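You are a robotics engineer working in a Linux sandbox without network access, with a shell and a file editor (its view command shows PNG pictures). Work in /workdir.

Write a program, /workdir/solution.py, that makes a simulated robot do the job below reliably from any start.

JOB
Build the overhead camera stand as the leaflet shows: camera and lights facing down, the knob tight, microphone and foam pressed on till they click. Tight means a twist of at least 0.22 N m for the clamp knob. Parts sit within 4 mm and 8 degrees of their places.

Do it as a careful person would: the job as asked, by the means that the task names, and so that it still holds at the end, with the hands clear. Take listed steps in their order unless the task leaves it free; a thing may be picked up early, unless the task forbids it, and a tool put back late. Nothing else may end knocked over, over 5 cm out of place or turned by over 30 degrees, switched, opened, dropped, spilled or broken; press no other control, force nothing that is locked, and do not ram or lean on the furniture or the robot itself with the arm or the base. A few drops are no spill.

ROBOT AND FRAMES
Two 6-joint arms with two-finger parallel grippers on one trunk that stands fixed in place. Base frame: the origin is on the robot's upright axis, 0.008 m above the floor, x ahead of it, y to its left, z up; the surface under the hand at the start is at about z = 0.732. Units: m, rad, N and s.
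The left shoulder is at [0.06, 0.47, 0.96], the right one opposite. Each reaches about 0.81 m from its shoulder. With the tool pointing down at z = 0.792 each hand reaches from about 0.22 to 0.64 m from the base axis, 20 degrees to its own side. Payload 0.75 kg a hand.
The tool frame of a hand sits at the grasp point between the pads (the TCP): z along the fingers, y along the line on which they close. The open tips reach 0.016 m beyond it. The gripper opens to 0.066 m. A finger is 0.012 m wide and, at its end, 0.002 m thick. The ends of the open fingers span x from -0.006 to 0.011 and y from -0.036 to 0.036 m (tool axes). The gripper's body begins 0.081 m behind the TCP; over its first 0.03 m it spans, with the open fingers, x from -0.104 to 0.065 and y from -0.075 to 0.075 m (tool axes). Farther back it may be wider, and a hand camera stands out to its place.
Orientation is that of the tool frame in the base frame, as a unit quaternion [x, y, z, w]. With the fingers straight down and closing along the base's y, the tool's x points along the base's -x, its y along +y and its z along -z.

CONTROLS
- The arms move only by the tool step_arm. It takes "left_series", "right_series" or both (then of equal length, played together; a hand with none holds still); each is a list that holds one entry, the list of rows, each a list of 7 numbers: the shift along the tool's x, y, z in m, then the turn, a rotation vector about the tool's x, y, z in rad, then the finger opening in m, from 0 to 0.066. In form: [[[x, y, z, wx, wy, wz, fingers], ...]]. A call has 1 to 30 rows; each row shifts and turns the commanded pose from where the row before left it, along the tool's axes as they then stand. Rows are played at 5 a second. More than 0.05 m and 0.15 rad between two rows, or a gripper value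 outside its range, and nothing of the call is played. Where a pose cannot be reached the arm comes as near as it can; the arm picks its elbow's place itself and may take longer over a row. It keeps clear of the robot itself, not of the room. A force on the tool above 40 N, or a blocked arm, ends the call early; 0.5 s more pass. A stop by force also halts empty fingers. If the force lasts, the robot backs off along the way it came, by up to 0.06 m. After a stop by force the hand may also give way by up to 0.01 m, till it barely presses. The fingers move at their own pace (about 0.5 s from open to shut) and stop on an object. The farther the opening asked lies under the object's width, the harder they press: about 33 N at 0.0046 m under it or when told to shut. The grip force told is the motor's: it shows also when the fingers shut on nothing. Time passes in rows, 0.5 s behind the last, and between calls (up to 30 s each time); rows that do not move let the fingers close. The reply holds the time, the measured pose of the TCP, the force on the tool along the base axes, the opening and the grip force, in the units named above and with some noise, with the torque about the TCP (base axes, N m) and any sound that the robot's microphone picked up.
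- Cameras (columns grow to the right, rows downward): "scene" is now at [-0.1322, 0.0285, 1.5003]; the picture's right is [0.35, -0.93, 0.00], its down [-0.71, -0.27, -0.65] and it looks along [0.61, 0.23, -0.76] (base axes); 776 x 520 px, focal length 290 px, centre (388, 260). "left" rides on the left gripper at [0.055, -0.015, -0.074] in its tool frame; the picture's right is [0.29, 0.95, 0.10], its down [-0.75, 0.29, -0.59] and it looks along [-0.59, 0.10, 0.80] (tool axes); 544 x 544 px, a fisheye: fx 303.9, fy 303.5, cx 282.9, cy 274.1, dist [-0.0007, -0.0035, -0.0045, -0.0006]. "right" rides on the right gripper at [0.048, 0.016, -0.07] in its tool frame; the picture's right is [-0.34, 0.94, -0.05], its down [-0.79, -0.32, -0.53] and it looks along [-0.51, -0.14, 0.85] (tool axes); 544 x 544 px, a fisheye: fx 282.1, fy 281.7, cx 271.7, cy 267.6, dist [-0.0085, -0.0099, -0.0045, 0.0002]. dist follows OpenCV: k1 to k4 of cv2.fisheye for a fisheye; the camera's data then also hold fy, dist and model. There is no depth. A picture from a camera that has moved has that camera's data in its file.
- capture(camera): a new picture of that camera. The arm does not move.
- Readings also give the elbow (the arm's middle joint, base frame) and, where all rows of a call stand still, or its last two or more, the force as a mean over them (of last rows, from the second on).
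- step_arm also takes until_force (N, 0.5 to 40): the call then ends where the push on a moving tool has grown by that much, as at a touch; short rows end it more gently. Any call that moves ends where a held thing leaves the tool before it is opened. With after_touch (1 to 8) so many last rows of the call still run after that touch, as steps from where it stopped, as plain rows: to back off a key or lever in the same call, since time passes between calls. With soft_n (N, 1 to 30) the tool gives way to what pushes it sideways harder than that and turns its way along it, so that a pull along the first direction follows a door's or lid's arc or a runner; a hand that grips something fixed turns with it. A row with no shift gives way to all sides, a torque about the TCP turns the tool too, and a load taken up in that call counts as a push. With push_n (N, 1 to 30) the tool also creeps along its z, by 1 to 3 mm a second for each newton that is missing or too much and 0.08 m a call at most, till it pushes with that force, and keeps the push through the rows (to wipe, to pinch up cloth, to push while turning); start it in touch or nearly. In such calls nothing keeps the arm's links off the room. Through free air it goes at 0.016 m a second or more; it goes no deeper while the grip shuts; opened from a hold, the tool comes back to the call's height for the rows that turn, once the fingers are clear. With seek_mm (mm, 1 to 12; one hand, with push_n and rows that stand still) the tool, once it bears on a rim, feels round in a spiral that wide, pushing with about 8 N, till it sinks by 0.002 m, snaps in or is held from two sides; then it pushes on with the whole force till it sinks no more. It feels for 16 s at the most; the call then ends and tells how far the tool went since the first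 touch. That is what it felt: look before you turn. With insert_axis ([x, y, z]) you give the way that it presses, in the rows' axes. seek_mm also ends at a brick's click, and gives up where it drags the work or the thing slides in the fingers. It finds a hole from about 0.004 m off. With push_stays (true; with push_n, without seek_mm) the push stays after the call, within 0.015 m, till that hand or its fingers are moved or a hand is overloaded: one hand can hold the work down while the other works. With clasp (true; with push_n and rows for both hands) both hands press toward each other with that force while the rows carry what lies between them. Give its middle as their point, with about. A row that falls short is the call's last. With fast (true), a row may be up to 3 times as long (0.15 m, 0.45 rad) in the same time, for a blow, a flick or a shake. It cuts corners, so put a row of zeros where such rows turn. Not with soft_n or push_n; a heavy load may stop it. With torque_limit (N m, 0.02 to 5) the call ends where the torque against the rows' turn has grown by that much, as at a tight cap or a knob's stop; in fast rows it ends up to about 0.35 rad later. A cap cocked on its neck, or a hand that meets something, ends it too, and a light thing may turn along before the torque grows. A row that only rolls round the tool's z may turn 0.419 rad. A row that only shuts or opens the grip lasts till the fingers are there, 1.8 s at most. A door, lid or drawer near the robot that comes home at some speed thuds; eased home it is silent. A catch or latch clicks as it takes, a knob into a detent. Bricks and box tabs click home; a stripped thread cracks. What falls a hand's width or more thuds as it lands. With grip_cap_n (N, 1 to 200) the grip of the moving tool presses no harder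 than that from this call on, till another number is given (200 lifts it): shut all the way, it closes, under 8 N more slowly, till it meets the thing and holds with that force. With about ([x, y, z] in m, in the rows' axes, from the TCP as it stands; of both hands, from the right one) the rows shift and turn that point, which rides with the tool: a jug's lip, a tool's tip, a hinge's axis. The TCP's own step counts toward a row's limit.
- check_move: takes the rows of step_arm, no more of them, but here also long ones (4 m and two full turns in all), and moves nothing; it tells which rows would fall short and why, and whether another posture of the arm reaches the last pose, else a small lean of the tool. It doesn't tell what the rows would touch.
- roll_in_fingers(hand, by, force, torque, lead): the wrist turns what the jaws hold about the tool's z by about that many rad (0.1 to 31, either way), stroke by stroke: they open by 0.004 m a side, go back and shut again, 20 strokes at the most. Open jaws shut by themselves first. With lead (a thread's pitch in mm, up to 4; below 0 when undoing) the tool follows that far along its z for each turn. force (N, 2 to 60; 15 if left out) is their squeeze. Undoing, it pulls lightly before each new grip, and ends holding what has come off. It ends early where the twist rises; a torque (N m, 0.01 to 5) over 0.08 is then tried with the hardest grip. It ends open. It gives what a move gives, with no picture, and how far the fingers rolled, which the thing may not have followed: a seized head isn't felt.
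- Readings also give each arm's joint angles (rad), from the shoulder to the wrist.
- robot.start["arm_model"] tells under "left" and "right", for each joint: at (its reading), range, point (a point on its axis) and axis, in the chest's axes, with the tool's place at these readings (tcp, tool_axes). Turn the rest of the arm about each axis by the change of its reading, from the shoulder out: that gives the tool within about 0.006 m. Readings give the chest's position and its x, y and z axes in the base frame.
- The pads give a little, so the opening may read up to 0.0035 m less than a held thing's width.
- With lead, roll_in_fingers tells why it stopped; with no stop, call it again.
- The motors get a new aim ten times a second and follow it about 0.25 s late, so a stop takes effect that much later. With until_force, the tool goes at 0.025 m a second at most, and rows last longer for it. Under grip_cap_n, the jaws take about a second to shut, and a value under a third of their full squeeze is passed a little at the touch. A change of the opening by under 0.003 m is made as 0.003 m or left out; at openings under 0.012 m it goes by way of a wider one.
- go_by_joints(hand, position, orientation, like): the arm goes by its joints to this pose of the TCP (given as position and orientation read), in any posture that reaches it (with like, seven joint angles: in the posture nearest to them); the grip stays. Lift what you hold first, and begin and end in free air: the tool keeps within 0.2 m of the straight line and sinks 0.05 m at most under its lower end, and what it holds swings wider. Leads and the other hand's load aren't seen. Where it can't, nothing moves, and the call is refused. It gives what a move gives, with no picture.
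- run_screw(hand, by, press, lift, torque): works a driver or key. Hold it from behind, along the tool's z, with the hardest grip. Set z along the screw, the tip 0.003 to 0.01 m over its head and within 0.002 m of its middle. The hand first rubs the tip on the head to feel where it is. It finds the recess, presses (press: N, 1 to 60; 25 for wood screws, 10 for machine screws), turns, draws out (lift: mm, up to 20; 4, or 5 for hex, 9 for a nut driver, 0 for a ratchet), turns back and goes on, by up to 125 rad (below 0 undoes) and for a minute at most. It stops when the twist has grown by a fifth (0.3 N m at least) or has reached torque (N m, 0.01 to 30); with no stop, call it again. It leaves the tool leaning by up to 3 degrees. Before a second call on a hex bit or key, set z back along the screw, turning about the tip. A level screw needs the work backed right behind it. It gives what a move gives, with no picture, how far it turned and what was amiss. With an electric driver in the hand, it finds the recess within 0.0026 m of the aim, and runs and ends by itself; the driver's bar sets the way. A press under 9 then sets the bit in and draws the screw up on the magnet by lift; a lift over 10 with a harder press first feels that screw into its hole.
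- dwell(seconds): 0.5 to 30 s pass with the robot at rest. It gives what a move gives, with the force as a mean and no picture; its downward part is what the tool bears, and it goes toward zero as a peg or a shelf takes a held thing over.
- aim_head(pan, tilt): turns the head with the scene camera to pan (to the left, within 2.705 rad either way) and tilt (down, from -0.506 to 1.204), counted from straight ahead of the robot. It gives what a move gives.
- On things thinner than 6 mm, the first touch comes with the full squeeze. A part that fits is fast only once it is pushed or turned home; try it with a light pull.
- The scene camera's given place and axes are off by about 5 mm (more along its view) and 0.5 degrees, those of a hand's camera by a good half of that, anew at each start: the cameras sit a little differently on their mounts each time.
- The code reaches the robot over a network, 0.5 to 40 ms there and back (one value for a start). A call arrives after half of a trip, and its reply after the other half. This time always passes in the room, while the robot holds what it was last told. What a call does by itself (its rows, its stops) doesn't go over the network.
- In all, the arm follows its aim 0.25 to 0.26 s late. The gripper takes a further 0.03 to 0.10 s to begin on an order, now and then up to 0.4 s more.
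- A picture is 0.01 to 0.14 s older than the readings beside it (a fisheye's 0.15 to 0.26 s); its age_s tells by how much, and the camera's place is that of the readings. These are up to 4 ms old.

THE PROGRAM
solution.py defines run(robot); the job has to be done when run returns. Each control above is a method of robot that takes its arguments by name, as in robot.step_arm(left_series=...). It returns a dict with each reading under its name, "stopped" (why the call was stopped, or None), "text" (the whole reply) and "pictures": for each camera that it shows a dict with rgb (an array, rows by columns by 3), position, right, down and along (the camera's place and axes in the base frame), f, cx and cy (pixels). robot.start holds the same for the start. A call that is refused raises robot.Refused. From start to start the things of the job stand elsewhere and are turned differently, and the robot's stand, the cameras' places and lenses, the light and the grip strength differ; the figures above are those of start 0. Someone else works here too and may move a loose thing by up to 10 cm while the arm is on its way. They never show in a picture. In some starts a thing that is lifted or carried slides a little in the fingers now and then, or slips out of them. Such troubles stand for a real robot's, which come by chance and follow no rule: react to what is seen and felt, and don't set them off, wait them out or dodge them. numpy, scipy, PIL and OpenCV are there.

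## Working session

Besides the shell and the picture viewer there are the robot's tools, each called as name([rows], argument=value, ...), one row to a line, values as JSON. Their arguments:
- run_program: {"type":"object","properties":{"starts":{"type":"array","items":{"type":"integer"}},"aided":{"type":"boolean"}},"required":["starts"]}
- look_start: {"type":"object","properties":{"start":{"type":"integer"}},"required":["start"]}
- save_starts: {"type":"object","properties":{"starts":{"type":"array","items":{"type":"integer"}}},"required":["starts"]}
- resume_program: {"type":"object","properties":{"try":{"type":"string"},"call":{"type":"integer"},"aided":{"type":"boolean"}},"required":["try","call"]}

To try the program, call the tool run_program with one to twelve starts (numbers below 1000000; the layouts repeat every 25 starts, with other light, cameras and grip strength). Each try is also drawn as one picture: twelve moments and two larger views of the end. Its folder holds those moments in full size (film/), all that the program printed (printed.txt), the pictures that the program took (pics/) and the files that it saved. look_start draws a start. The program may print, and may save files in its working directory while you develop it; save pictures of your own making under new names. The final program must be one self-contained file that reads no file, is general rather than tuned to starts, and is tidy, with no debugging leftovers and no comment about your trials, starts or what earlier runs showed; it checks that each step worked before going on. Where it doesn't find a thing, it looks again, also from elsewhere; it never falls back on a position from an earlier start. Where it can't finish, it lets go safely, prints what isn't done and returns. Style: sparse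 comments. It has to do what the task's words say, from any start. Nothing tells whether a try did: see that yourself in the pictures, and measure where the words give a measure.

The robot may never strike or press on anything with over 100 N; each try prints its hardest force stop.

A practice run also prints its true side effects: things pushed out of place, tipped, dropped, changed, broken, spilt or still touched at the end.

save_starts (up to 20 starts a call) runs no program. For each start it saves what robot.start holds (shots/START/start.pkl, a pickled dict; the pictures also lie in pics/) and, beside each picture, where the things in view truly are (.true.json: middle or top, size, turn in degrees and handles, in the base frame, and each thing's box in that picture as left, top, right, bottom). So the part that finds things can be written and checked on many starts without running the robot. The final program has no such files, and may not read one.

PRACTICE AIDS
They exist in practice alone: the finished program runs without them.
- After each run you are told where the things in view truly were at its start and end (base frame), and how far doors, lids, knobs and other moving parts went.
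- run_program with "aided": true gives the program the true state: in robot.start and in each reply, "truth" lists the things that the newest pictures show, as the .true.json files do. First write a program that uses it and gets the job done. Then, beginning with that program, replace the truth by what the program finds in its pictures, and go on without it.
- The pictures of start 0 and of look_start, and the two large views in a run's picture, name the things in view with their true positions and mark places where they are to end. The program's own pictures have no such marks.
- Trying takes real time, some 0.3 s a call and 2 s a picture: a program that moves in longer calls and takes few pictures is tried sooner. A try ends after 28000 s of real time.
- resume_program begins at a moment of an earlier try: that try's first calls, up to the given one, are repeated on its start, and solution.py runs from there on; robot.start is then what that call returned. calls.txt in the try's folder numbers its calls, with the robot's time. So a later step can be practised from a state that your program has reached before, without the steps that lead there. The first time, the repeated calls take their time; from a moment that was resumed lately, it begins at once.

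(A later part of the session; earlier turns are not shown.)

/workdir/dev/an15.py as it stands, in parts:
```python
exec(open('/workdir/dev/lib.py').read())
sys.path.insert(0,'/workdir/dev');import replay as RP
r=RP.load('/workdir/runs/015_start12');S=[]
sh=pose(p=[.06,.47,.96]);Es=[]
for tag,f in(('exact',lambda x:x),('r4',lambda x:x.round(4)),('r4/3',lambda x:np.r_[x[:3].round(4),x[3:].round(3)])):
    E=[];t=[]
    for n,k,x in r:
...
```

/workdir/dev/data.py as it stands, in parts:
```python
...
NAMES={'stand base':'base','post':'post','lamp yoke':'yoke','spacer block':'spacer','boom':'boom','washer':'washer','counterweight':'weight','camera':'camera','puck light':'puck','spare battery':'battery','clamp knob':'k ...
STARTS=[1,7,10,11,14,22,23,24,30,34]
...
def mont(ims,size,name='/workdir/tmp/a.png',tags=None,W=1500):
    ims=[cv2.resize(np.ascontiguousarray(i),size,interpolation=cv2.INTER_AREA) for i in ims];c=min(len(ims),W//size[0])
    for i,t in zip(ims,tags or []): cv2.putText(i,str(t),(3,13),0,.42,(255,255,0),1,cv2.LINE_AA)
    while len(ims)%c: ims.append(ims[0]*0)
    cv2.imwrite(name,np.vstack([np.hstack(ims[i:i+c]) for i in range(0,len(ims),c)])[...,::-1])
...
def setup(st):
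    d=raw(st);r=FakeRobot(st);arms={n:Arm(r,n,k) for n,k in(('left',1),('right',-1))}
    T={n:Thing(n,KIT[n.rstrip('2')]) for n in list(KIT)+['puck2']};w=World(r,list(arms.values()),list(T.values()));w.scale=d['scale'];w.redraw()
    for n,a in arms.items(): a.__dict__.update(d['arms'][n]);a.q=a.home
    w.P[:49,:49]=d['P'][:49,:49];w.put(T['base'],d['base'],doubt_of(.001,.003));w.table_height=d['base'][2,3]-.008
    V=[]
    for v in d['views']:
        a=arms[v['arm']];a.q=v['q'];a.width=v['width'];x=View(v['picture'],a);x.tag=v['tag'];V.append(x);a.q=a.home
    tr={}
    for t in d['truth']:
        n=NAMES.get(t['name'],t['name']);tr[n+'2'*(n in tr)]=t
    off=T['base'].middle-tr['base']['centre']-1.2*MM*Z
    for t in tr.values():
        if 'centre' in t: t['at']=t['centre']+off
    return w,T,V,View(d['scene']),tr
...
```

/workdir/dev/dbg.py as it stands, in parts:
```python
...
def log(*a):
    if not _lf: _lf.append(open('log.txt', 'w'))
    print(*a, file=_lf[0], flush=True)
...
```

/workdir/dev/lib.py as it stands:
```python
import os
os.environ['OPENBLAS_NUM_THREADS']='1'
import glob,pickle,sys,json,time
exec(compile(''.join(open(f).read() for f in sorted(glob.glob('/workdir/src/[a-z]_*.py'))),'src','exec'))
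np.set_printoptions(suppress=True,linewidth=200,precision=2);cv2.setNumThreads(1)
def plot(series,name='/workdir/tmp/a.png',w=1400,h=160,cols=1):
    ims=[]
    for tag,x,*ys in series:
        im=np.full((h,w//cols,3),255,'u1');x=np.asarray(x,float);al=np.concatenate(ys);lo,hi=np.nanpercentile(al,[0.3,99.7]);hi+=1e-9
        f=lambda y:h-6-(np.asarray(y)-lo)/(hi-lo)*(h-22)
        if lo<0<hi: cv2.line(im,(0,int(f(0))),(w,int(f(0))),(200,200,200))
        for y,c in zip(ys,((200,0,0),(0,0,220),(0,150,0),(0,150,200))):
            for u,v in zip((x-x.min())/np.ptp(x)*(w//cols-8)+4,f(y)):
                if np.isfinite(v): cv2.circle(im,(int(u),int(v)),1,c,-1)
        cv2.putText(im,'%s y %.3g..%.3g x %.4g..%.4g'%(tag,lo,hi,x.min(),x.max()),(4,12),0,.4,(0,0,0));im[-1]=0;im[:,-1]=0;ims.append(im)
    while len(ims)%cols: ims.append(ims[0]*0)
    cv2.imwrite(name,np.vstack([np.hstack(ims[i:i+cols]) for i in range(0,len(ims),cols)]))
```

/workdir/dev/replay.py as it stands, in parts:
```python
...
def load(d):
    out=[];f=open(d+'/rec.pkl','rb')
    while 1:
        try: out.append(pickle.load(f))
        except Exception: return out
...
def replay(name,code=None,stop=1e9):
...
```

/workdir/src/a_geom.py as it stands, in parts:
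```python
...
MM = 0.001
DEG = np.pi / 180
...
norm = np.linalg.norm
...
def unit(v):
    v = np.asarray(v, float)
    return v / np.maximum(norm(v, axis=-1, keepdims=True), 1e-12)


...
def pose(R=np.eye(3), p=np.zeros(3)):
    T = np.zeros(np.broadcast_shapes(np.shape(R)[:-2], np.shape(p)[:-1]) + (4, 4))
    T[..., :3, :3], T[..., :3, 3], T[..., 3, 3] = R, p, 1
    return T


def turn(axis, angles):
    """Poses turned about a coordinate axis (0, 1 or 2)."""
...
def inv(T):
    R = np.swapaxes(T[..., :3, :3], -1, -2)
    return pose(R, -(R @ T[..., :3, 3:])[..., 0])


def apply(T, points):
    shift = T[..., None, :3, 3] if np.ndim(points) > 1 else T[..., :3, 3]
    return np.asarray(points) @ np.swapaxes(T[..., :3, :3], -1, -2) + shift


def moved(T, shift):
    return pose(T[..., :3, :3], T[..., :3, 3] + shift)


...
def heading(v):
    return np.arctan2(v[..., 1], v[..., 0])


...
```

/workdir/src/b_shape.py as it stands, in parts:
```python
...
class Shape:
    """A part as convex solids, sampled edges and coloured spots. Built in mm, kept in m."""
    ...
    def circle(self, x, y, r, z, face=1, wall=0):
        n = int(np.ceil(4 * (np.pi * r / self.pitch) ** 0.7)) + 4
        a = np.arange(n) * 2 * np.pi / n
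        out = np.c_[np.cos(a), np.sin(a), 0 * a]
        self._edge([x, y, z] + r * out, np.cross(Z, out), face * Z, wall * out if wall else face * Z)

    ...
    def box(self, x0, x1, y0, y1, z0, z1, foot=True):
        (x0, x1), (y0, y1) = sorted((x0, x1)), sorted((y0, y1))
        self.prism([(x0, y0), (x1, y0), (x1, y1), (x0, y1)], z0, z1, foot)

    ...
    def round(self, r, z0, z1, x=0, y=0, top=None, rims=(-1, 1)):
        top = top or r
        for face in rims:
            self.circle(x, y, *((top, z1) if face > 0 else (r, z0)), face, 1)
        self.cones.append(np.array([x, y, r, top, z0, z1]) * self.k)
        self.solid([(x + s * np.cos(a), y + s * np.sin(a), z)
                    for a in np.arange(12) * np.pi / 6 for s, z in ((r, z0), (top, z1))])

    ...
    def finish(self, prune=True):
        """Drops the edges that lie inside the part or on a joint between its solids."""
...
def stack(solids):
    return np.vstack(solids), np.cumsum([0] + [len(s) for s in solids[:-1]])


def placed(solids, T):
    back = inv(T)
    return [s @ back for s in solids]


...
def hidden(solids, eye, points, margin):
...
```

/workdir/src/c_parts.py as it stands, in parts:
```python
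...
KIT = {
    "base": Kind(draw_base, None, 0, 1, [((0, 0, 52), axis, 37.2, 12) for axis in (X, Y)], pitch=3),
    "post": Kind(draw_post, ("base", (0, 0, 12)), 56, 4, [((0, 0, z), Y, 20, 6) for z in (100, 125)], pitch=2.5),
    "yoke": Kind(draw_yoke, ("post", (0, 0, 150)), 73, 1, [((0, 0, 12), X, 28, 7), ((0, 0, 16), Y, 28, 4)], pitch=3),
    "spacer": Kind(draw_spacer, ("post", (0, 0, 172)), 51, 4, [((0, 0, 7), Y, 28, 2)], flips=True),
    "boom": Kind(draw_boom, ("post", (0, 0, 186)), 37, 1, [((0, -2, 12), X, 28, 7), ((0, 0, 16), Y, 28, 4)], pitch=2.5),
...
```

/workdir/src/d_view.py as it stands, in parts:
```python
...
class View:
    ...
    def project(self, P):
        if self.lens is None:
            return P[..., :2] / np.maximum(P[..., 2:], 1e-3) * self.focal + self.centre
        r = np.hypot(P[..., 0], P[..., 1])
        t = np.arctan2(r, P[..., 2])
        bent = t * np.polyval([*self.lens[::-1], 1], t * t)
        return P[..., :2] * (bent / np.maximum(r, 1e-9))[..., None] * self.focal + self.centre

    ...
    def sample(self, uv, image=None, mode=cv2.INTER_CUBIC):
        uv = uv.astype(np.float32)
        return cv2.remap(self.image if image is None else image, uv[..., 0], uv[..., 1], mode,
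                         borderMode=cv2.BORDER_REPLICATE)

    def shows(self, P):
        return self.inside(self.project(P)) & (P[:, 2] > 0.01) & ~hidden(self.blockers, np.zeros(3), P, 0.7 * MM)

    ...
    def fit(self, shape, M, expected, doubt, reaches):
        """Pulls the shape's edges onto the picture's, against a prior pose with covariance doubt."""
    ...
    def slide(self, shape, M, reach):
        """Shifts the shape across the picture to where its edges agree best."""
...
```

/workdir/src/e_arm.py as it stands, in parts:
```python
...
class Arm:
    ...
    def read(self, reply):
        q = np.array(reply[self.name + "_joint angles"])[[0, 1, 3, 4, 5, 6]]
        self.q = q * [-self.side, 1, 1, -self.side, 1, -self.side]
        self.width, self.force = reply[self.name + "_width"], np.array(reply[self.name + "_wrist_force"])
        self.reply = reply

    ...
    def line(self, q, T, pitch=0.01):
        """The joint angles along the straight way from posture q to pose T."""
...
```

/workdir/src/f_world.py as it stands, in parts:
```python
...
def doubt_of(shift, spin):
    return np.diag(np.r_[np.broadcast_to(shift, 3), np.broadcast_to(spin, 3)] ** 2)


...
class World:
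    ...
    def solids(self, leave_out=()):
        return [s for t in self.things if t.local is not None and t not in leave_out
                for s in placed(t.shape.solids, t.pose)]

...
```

View /workdir/tmp/a.png

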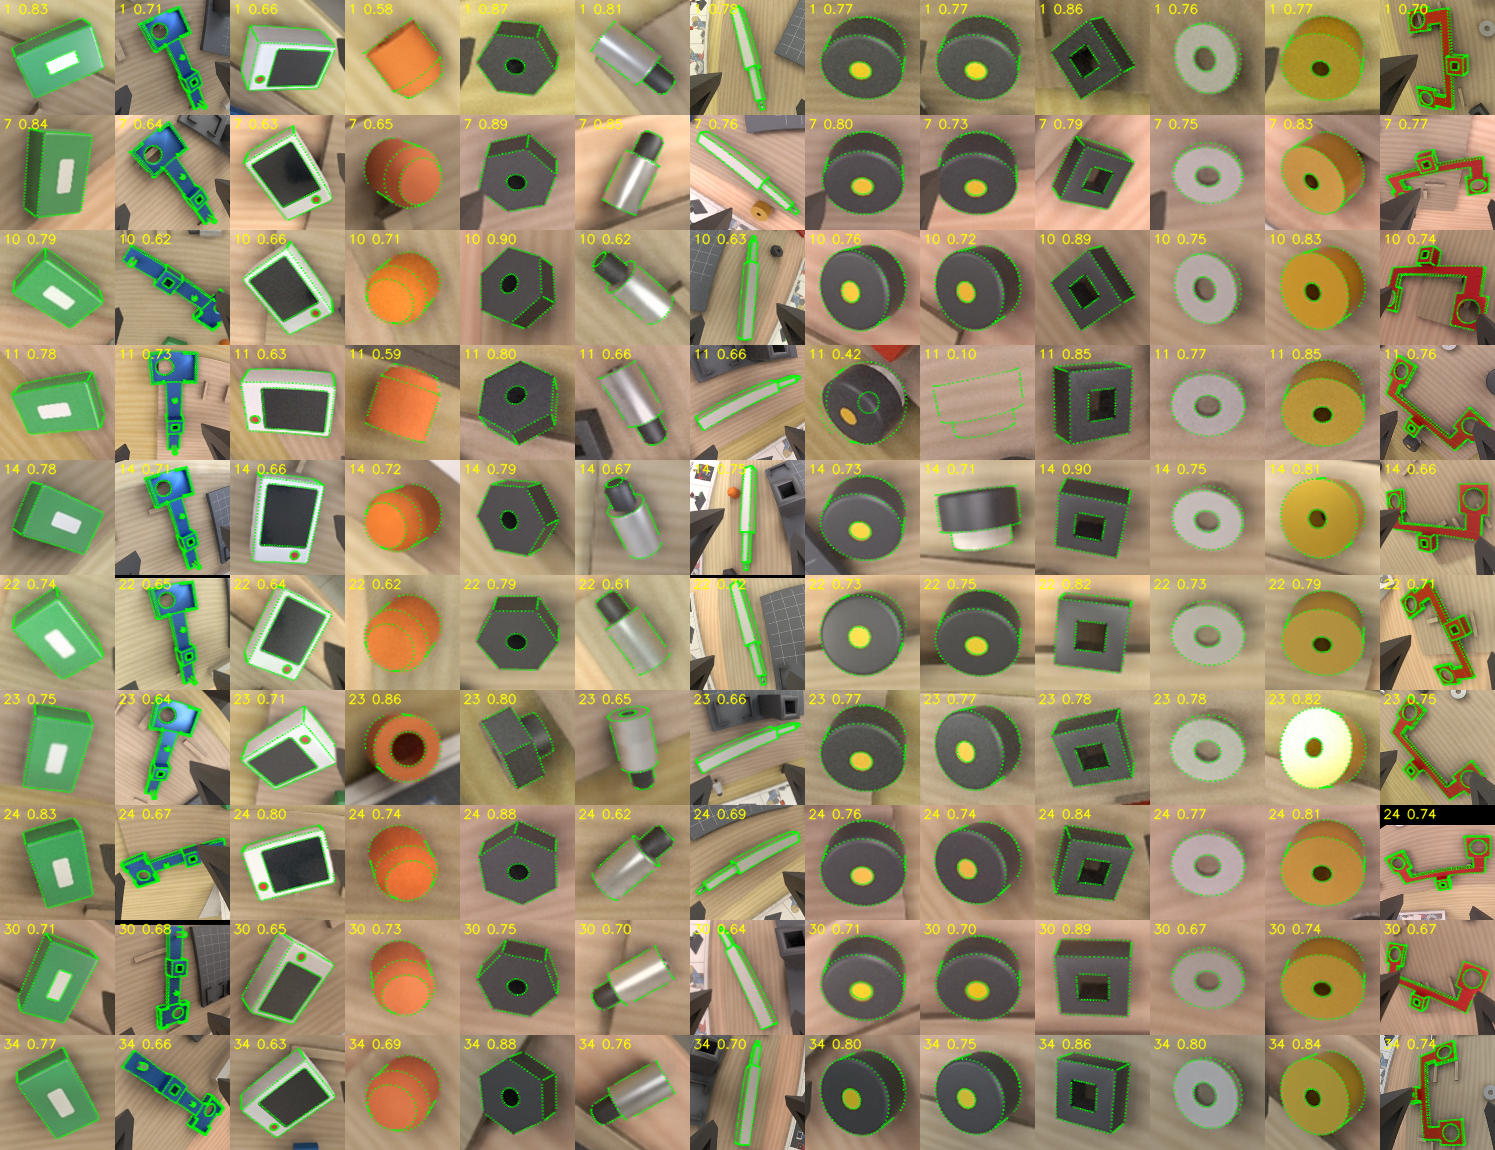

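```bash
cd /workdir && cat > dev/an17.py <<'E'
exec(open('/workdir/dev/data.py').read())
F=pickle.load(open('/workdir/tmp/fits.pkl','rb'));D=[];rng=np.random.default_rng(0)
def spots(v,sh,M):
    s=sh.spots;eye=inv(M)[:3,3];s=s[((unit(eye-s[:,:3])*s[:,3:6]).sum(1)>.3)&~hidden(sh.solids,eye,s[:,:3]+.001*s[:,3:6],0)&v.shows(apply(M,s[:,:3]))]
    return s[:,6],(v.sample(v.project(apply(M,s[:,:3]))[None])[0] if len(s) else np.zeros((0,3)))
for st in STARTS:
    w,T,V,sc,tr=setup(st);b=T['base'];wb={}
    for n in('left','right','scene'):
        c=np.vstack([spots(v,b.shape,inv(v.pose)@b.pose)[1] for v in([sc] if n=='scene' else[v for v in V if v.arm.name==n and v.tag=='cal'])]);c=np.median(c/c.mean(1,keepdims=True),0);wb[n]=c
    print(st,*wb.values(),end=' ');lv=[]
    for s,tag,i,M,score in F:
        if s!=st or score<.5 or(st,tag)==(10,'microphone'): continue
        for v,MM_,n in((V[i],M,V[i].arm.name),(sc,inv(sc.pose)@V[i].pose@M,'scene')):
            if v is sc: MM_=v.slide(T[tag].shape,MM_,6).M;MM_=v.fit(T[tag].shape,MM_,MM_,doubt_of(.003,.01),(3,2)).M
            P=apply(inv(v.pose),np.c_[rng.uniform(.33,.62,600),rng.uniform(-.45,.5,600),np.full(600,w.table_height)]);P=P[v.shows(P)];bg=v.sample(v.project(P)[None])[0]/wb[n];L=np.median(bg.mean(1));lv.append(L)
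            k,c=spots(v,T[tag].shape,MM_);D+=[(kk,v is sc,*(cc/wb[n]/L)) for kk,cc in zip(k,c)]+[(9,v is sc,*(cc/L)) for cc in bg[:12]]
    print(np.round(lv[:14]))
D=np.array(D);c=np.log(np.maximum(D[:,2:],0)+.06);x,y,l=c[:,0]-c[:,1],c[:,1]-c[:,2],np.log(D[:,2:].mean(1)+.01)
col=[(0,0,0),(120,120,120),(0,200,200),(255,0,0),(255,130,0),(150,120,0),(230,230,0),(0,180,0),(0,0,255),(255,170,255)]
ims=[]
for sc in(0,1):
  for a,b,ra,rb in((x,y,(-1,2),(-1,1.6)),(x+y,l,(-.6,1.6),(-2.2,.9))):
    im=np.full((560,740,3),255,'u1');f=lambda u,v:(int((u-ra[0])/np.ptp(ra)*740),int(560-(v-rb[0])/np.ptp(rb)*560))
    for g in np.arange(-2,2,.25): cv2.line(im,f(g,-9),f(g,9),(150 if g%1==0 else 225,)*3);cv2.line(im,f(-9,g),f(9,g),(150 if g%1==0 else 225,)*3)
    for i in np.argsort(-D[:,0]):
        if D[i,1]==sc: cv2.circle(im,f(a[i],b[i]),1,col[int(D[i,0])],-1)
    ims.append(im)
mont(ims,(740,560))
E
python3 dev/an17.py
```

```text
1 [0.99 1.02 0.99] [0.94 0.98 1.08] [1.01 0.98 1.01] [116. 115. 112. 117. 123. 116. 116. 115. 120. 116.  97. 113. 118. 117.]
7 [1.01 0.95 1.04] [1. 1. 1.] [0.91 0.97 1.11] [152. 116. 129. 114. 118. 114. 123. 114. 130. 113. 119. 113. 125. 115.]
10 [1.   0.97 1.03] [0.98 1.   1.02] [1.03 0.96 1.01] [120. 110. 128. 106. 127. 106. 120. 108. 131. 108. 129. 110. 142. 109.]
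11 [1.   0.95 1.05] [1.   0.96 1.04] [1.   0.97 1.03] [126. 123. 119. 123. 104. 123. 112. 124. 124. 123. 102. 124. 149. 123.]
14 [0.98 0.97 1.05] [0.92 0.97 1.11] [0.96 1.   1.05] [127. 108. 146. 108. 117. 109. 128. 109. 138. 111. 120. 106.  79. 109.]
22 [1.   1.01 1.  ] [0.97 1.03 1.  ] [1.01 0.97 1.02] [ 93. 130. 149. 132. 154. 131. 143. 132. 147. 132. 154. 132. 148. 132.]
23 [0.99 1.02 0.99] [0.98 1.   1.02] [0.99 0.98 1.03] [136. 116. 125. 116. 129. 115. 134. 115. 130. 116. 132. 114. 136. 115.]
24 [1.02 0.94 1.04] [1.   1.   1.01] [0.94 0.95 1.11] [141. 125. 130. 127. 132. 129. 139. 127. 134. 127. 168. 126. 116. 126.]
30 [1.03 0.95 1.02] [1.05 0.98 0.97] [0.98 1.01 1.02] [ 83. 130. 128. 131. 131. 129. 125. 130. 139. 129.  90. 133.  90. 129.]
34 [0.92 0.99 1.1 ] [1.   1.   1.01] [1.02 1.01 0.97] [114.  83. 111.  82. 104.  82. 118.  82. 121.  82. 121.  80. 112.  82.]
```

View /workdir/tmp/a.png

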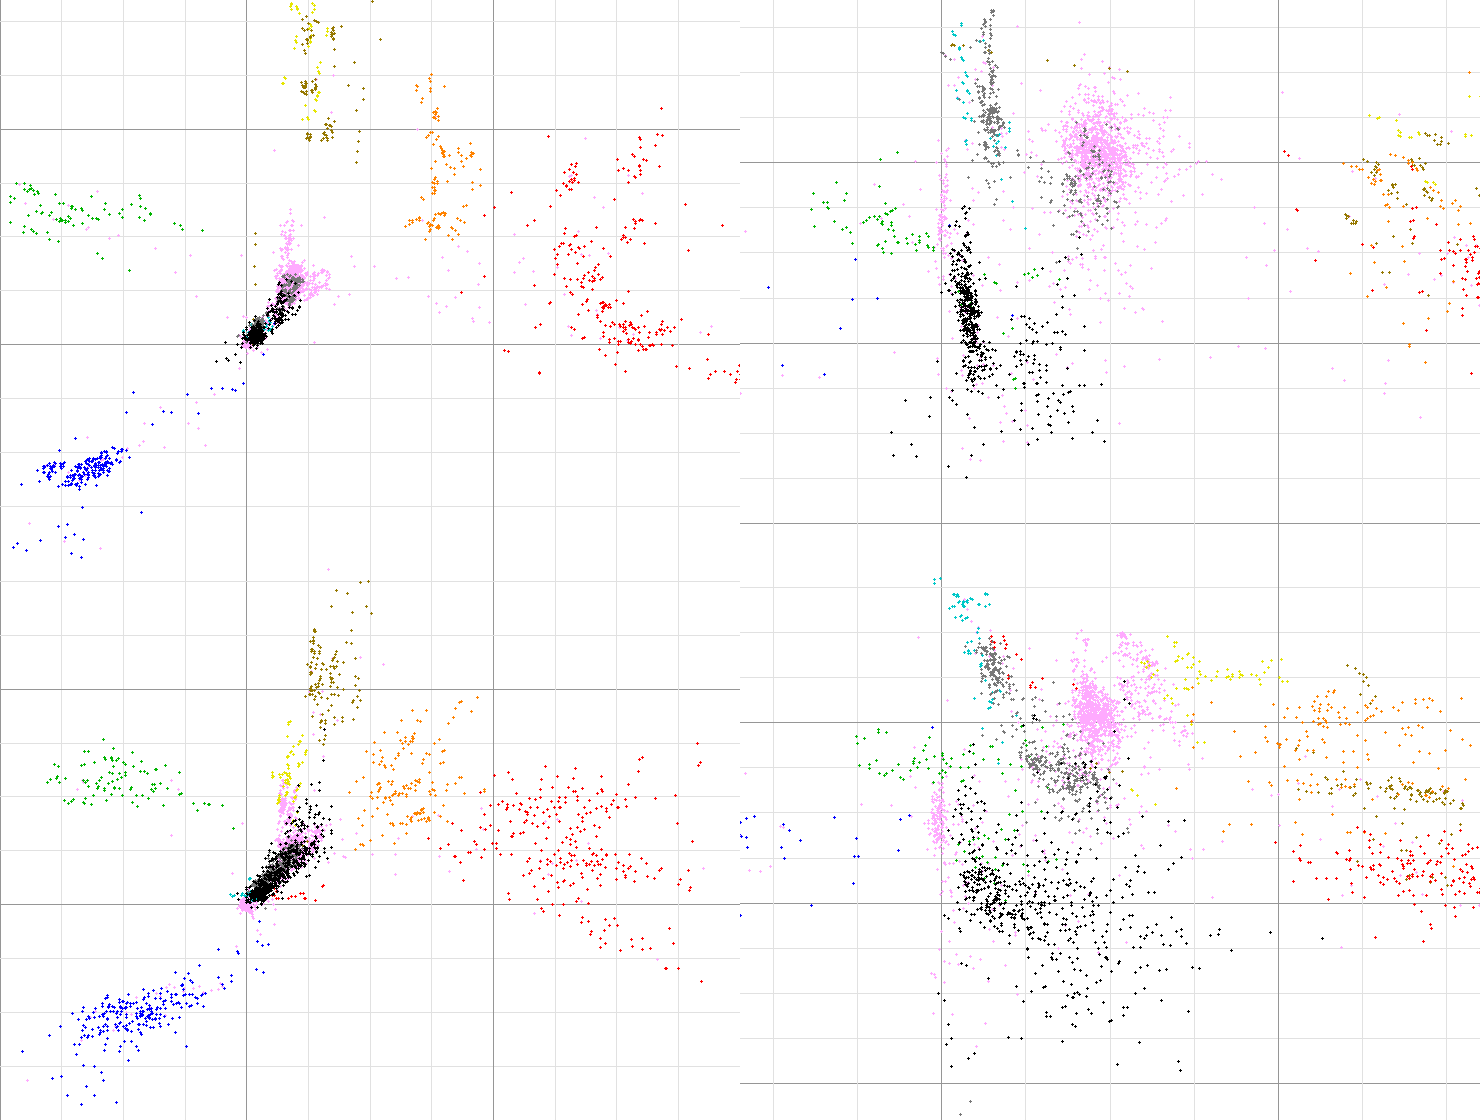

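```bash
cd /workdir && cat > dev/an18.py <<'E'
exec(open('/workdir/dev/data.py').read())
ims=[];B={}
for st in STARTS:
    w,T,V,sc,tr=setup(st);b=tr['camera stand board'];l=tr.get('camera stand leaflet',{})
    print(st,'%.3f'%w.scale,tr['post']['size'][2]/.223,b['size'],b['foot_top_z'],[l.get(k) for k in('centre','size','yaw','tilt','foot_top_z')],[k for k in tr if k.rstrip('2') not in KIT and 'camera stand' not in k])
    P=moved(turn(2,b['yaw']*DEG),[*b['at'][:2],T['base'].pose[2,3]]);sh=Shape(1,6);sh.box(-400,400,-160,160,-8,0);sh.finish()
    for _ in range(2):
      for v in[sc]:
        v.blockers=v.fingers+placed(w.solids(),inv(v.pose));M=inv(v.pose)@P;m=v.fit(sh,M,M,doubt_of([.01,.01,.005],[.005,.005,.02]),(4,3,2));P[:3,:3]=turn(2,heading((v.pose@m.M)[:3,0]))[:3,:3]
    g=np.stack(np.meshgrid(np.arange(-420,420),np.arange(180,-180,-1),[0]),-1).reshape(-1,3)*MM;acc=[]
    for v in V:
        if v.tag in('home',): continue
        Q=apply(inv(v.pose)@P,g+.007*Z);uv=v.project(Q);v.blockers=v.fingers;ok=cv2.resize(v.shows(Q.reshape(360,840,3)[::6,::6].reshape(-1,3)).reshape(60,140).astype('u1'),(840,360));ok=cv2.erode(ok,np.ones((25,25),'u1'))
        d=apply(P,g)-v.pose[:3,3];acc.append((ok*((d[:,2]/norm(d,axis=1))**4/norm(d,axis=1)).reshape(360,840),v.sample(uv.reshape(360,840,2))))
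    k=np.argmax([a[0] for a in acc],0);im=np.take_along_axis(np.array([a[1] for a in acc]),k[None,...,None],0)[0].clip(0,255).astype('u1');im=np.ascontiguousarray(im)
    for x in range(-400,401,50):
        for y in range(-150,151,50): cv2.circle(im,(x+420,180-y),1,(0,255,255),-1)
    ims.append(im)
mont([ims[i] for i in(0,2,4,5,7,9)],(840,360),W=1700)
E
python3 dev/an18.py
```

```text
Traceback (most recent call last):
  File "/workdir/dev/an18.py", line 4, in <module>
    w,T,V,sc,tr=setup(st);b=tr['camera stand board'];l=tr.get('camera stand leaflet',{})
                            ~~^^^^^^^^^^^^^^^^^^^^^^
KeyError: 'camera stand board'
```

View /workdir/tmp/a.png

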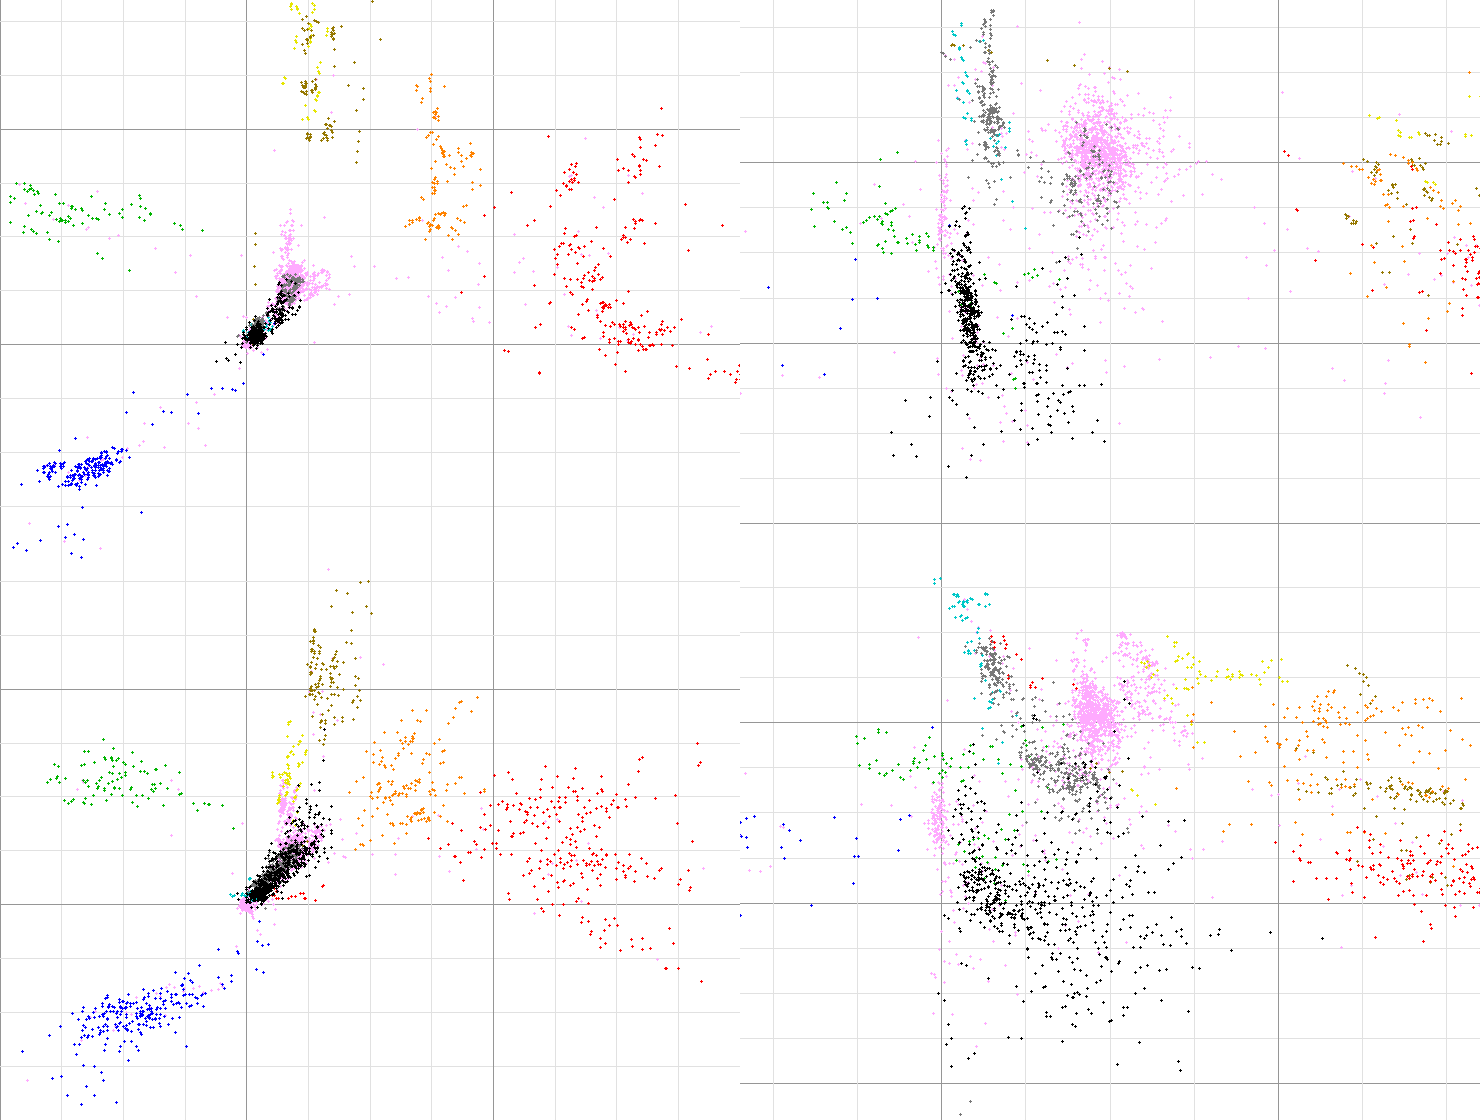

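```bash
cd /workdir && python3 - <<'E'
s=open('dev/data.py').read()
s=s.replace("    off=T['base']","""    sys.path.insert(0,'/workdir/dev');import replay
    for _,_,x in replay.load('/workdir/runs/016_start%d'%st):
        for t in x.get('truth',[]):
            if t['name'] not in NAMES: tr[t['name']]=t
    off=T['base']""")
open('dev/data.py','w').write(s)
E
python3 dev/an18.py
```

```text
1 0.944 0.9461883408071748 [0.756, 0.302, 0.016] [0.749, 0.765] [[0.833, -0.13, 0.874], [0.396, 0.181, 0.25], -92.0, 0, [0.749, 0.999]] ['painting t-shirt', 'window sash']
7 0.950 0.9506726457399103 [0.76, 0.304, 0.016] [0.737, 0.753] [[0.804, 0.08, 0.877], [0.445, 0.204, 0.281], -86.0, 0, [0.737, 1.018]] ['painting t-shirt']
10 0.950 0.9461883408071748 [0.758, 0.303, 0.016] [0.742, 0.758] [[0.803, -0.054, 0.87], [0.405, 0.186, 0.256], -102.0, 0, [0.742, 0.998]] ['painting t-shirt', 'window sash']
11 0.994 0.9910313901345291 [0.795, 0.318, 0.017] [0.744, 0.761] [[0.796, -0.044, 0.884], [0.444, 0.204, 0.281], -94.0, 0, [0.744, 1.024]] ['painting t-shirt']
14 0.978 0.9775784753363228 [0.781, 0.312, 0.017] [0.749, 0.766] [[0.796, 0.031, 0.876], [0.403, 0.185, 0.254], -102.0, 0, [0.749, 1.003]] ['painting t-shirt', 'window sash']
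22 0.970 0.968609865470852 [0.775, 0.31, 0.016] [0.75, 0.766] [[0.833, 0.078, 0.892], [0.45, 0.206, 0.284], -80.0, 0, [0.75, 1.034]] ['painting t-shirt']
23 0.986 0.9865470852017937 [0.788, 0.315, 0.017] [0.732, 0.749] [[0.756, -0.056, 0.868], [0.431, 0.198, 0.273], -101.0, 0, [0.732, 1.004]] ['painting t-shirt']
24 0.968 0.9641255605381166 [0.773, 0.309, 0.016] [0.743, 0.759] [[0.802, -0.143, 0.881], [0.436, 0.2, 0.276], -104.0, 0, [0.743, 1.019]] ['painting t-shirt', 'window sash']
30 0.927 0.9237668161434976 [0.74, 0.296, 0.016] [0.743, 0.759] [[0.813, -0.058, 0.872], [0.41, 0.188, 0.259], -100.0, 0, [0.743, 1.002]] ['painting t-shirt', 'window sash']
34 0.943 0.9417040358744394 [0.752, 0.301, 0.016] [0.749, 0.765] [[0.866, 0.027, 0.885], [0.432, 0.198, 0.273], -102.0, 0, [0.749, 1.021]] ['painting t-shirt', 'window sash']
```

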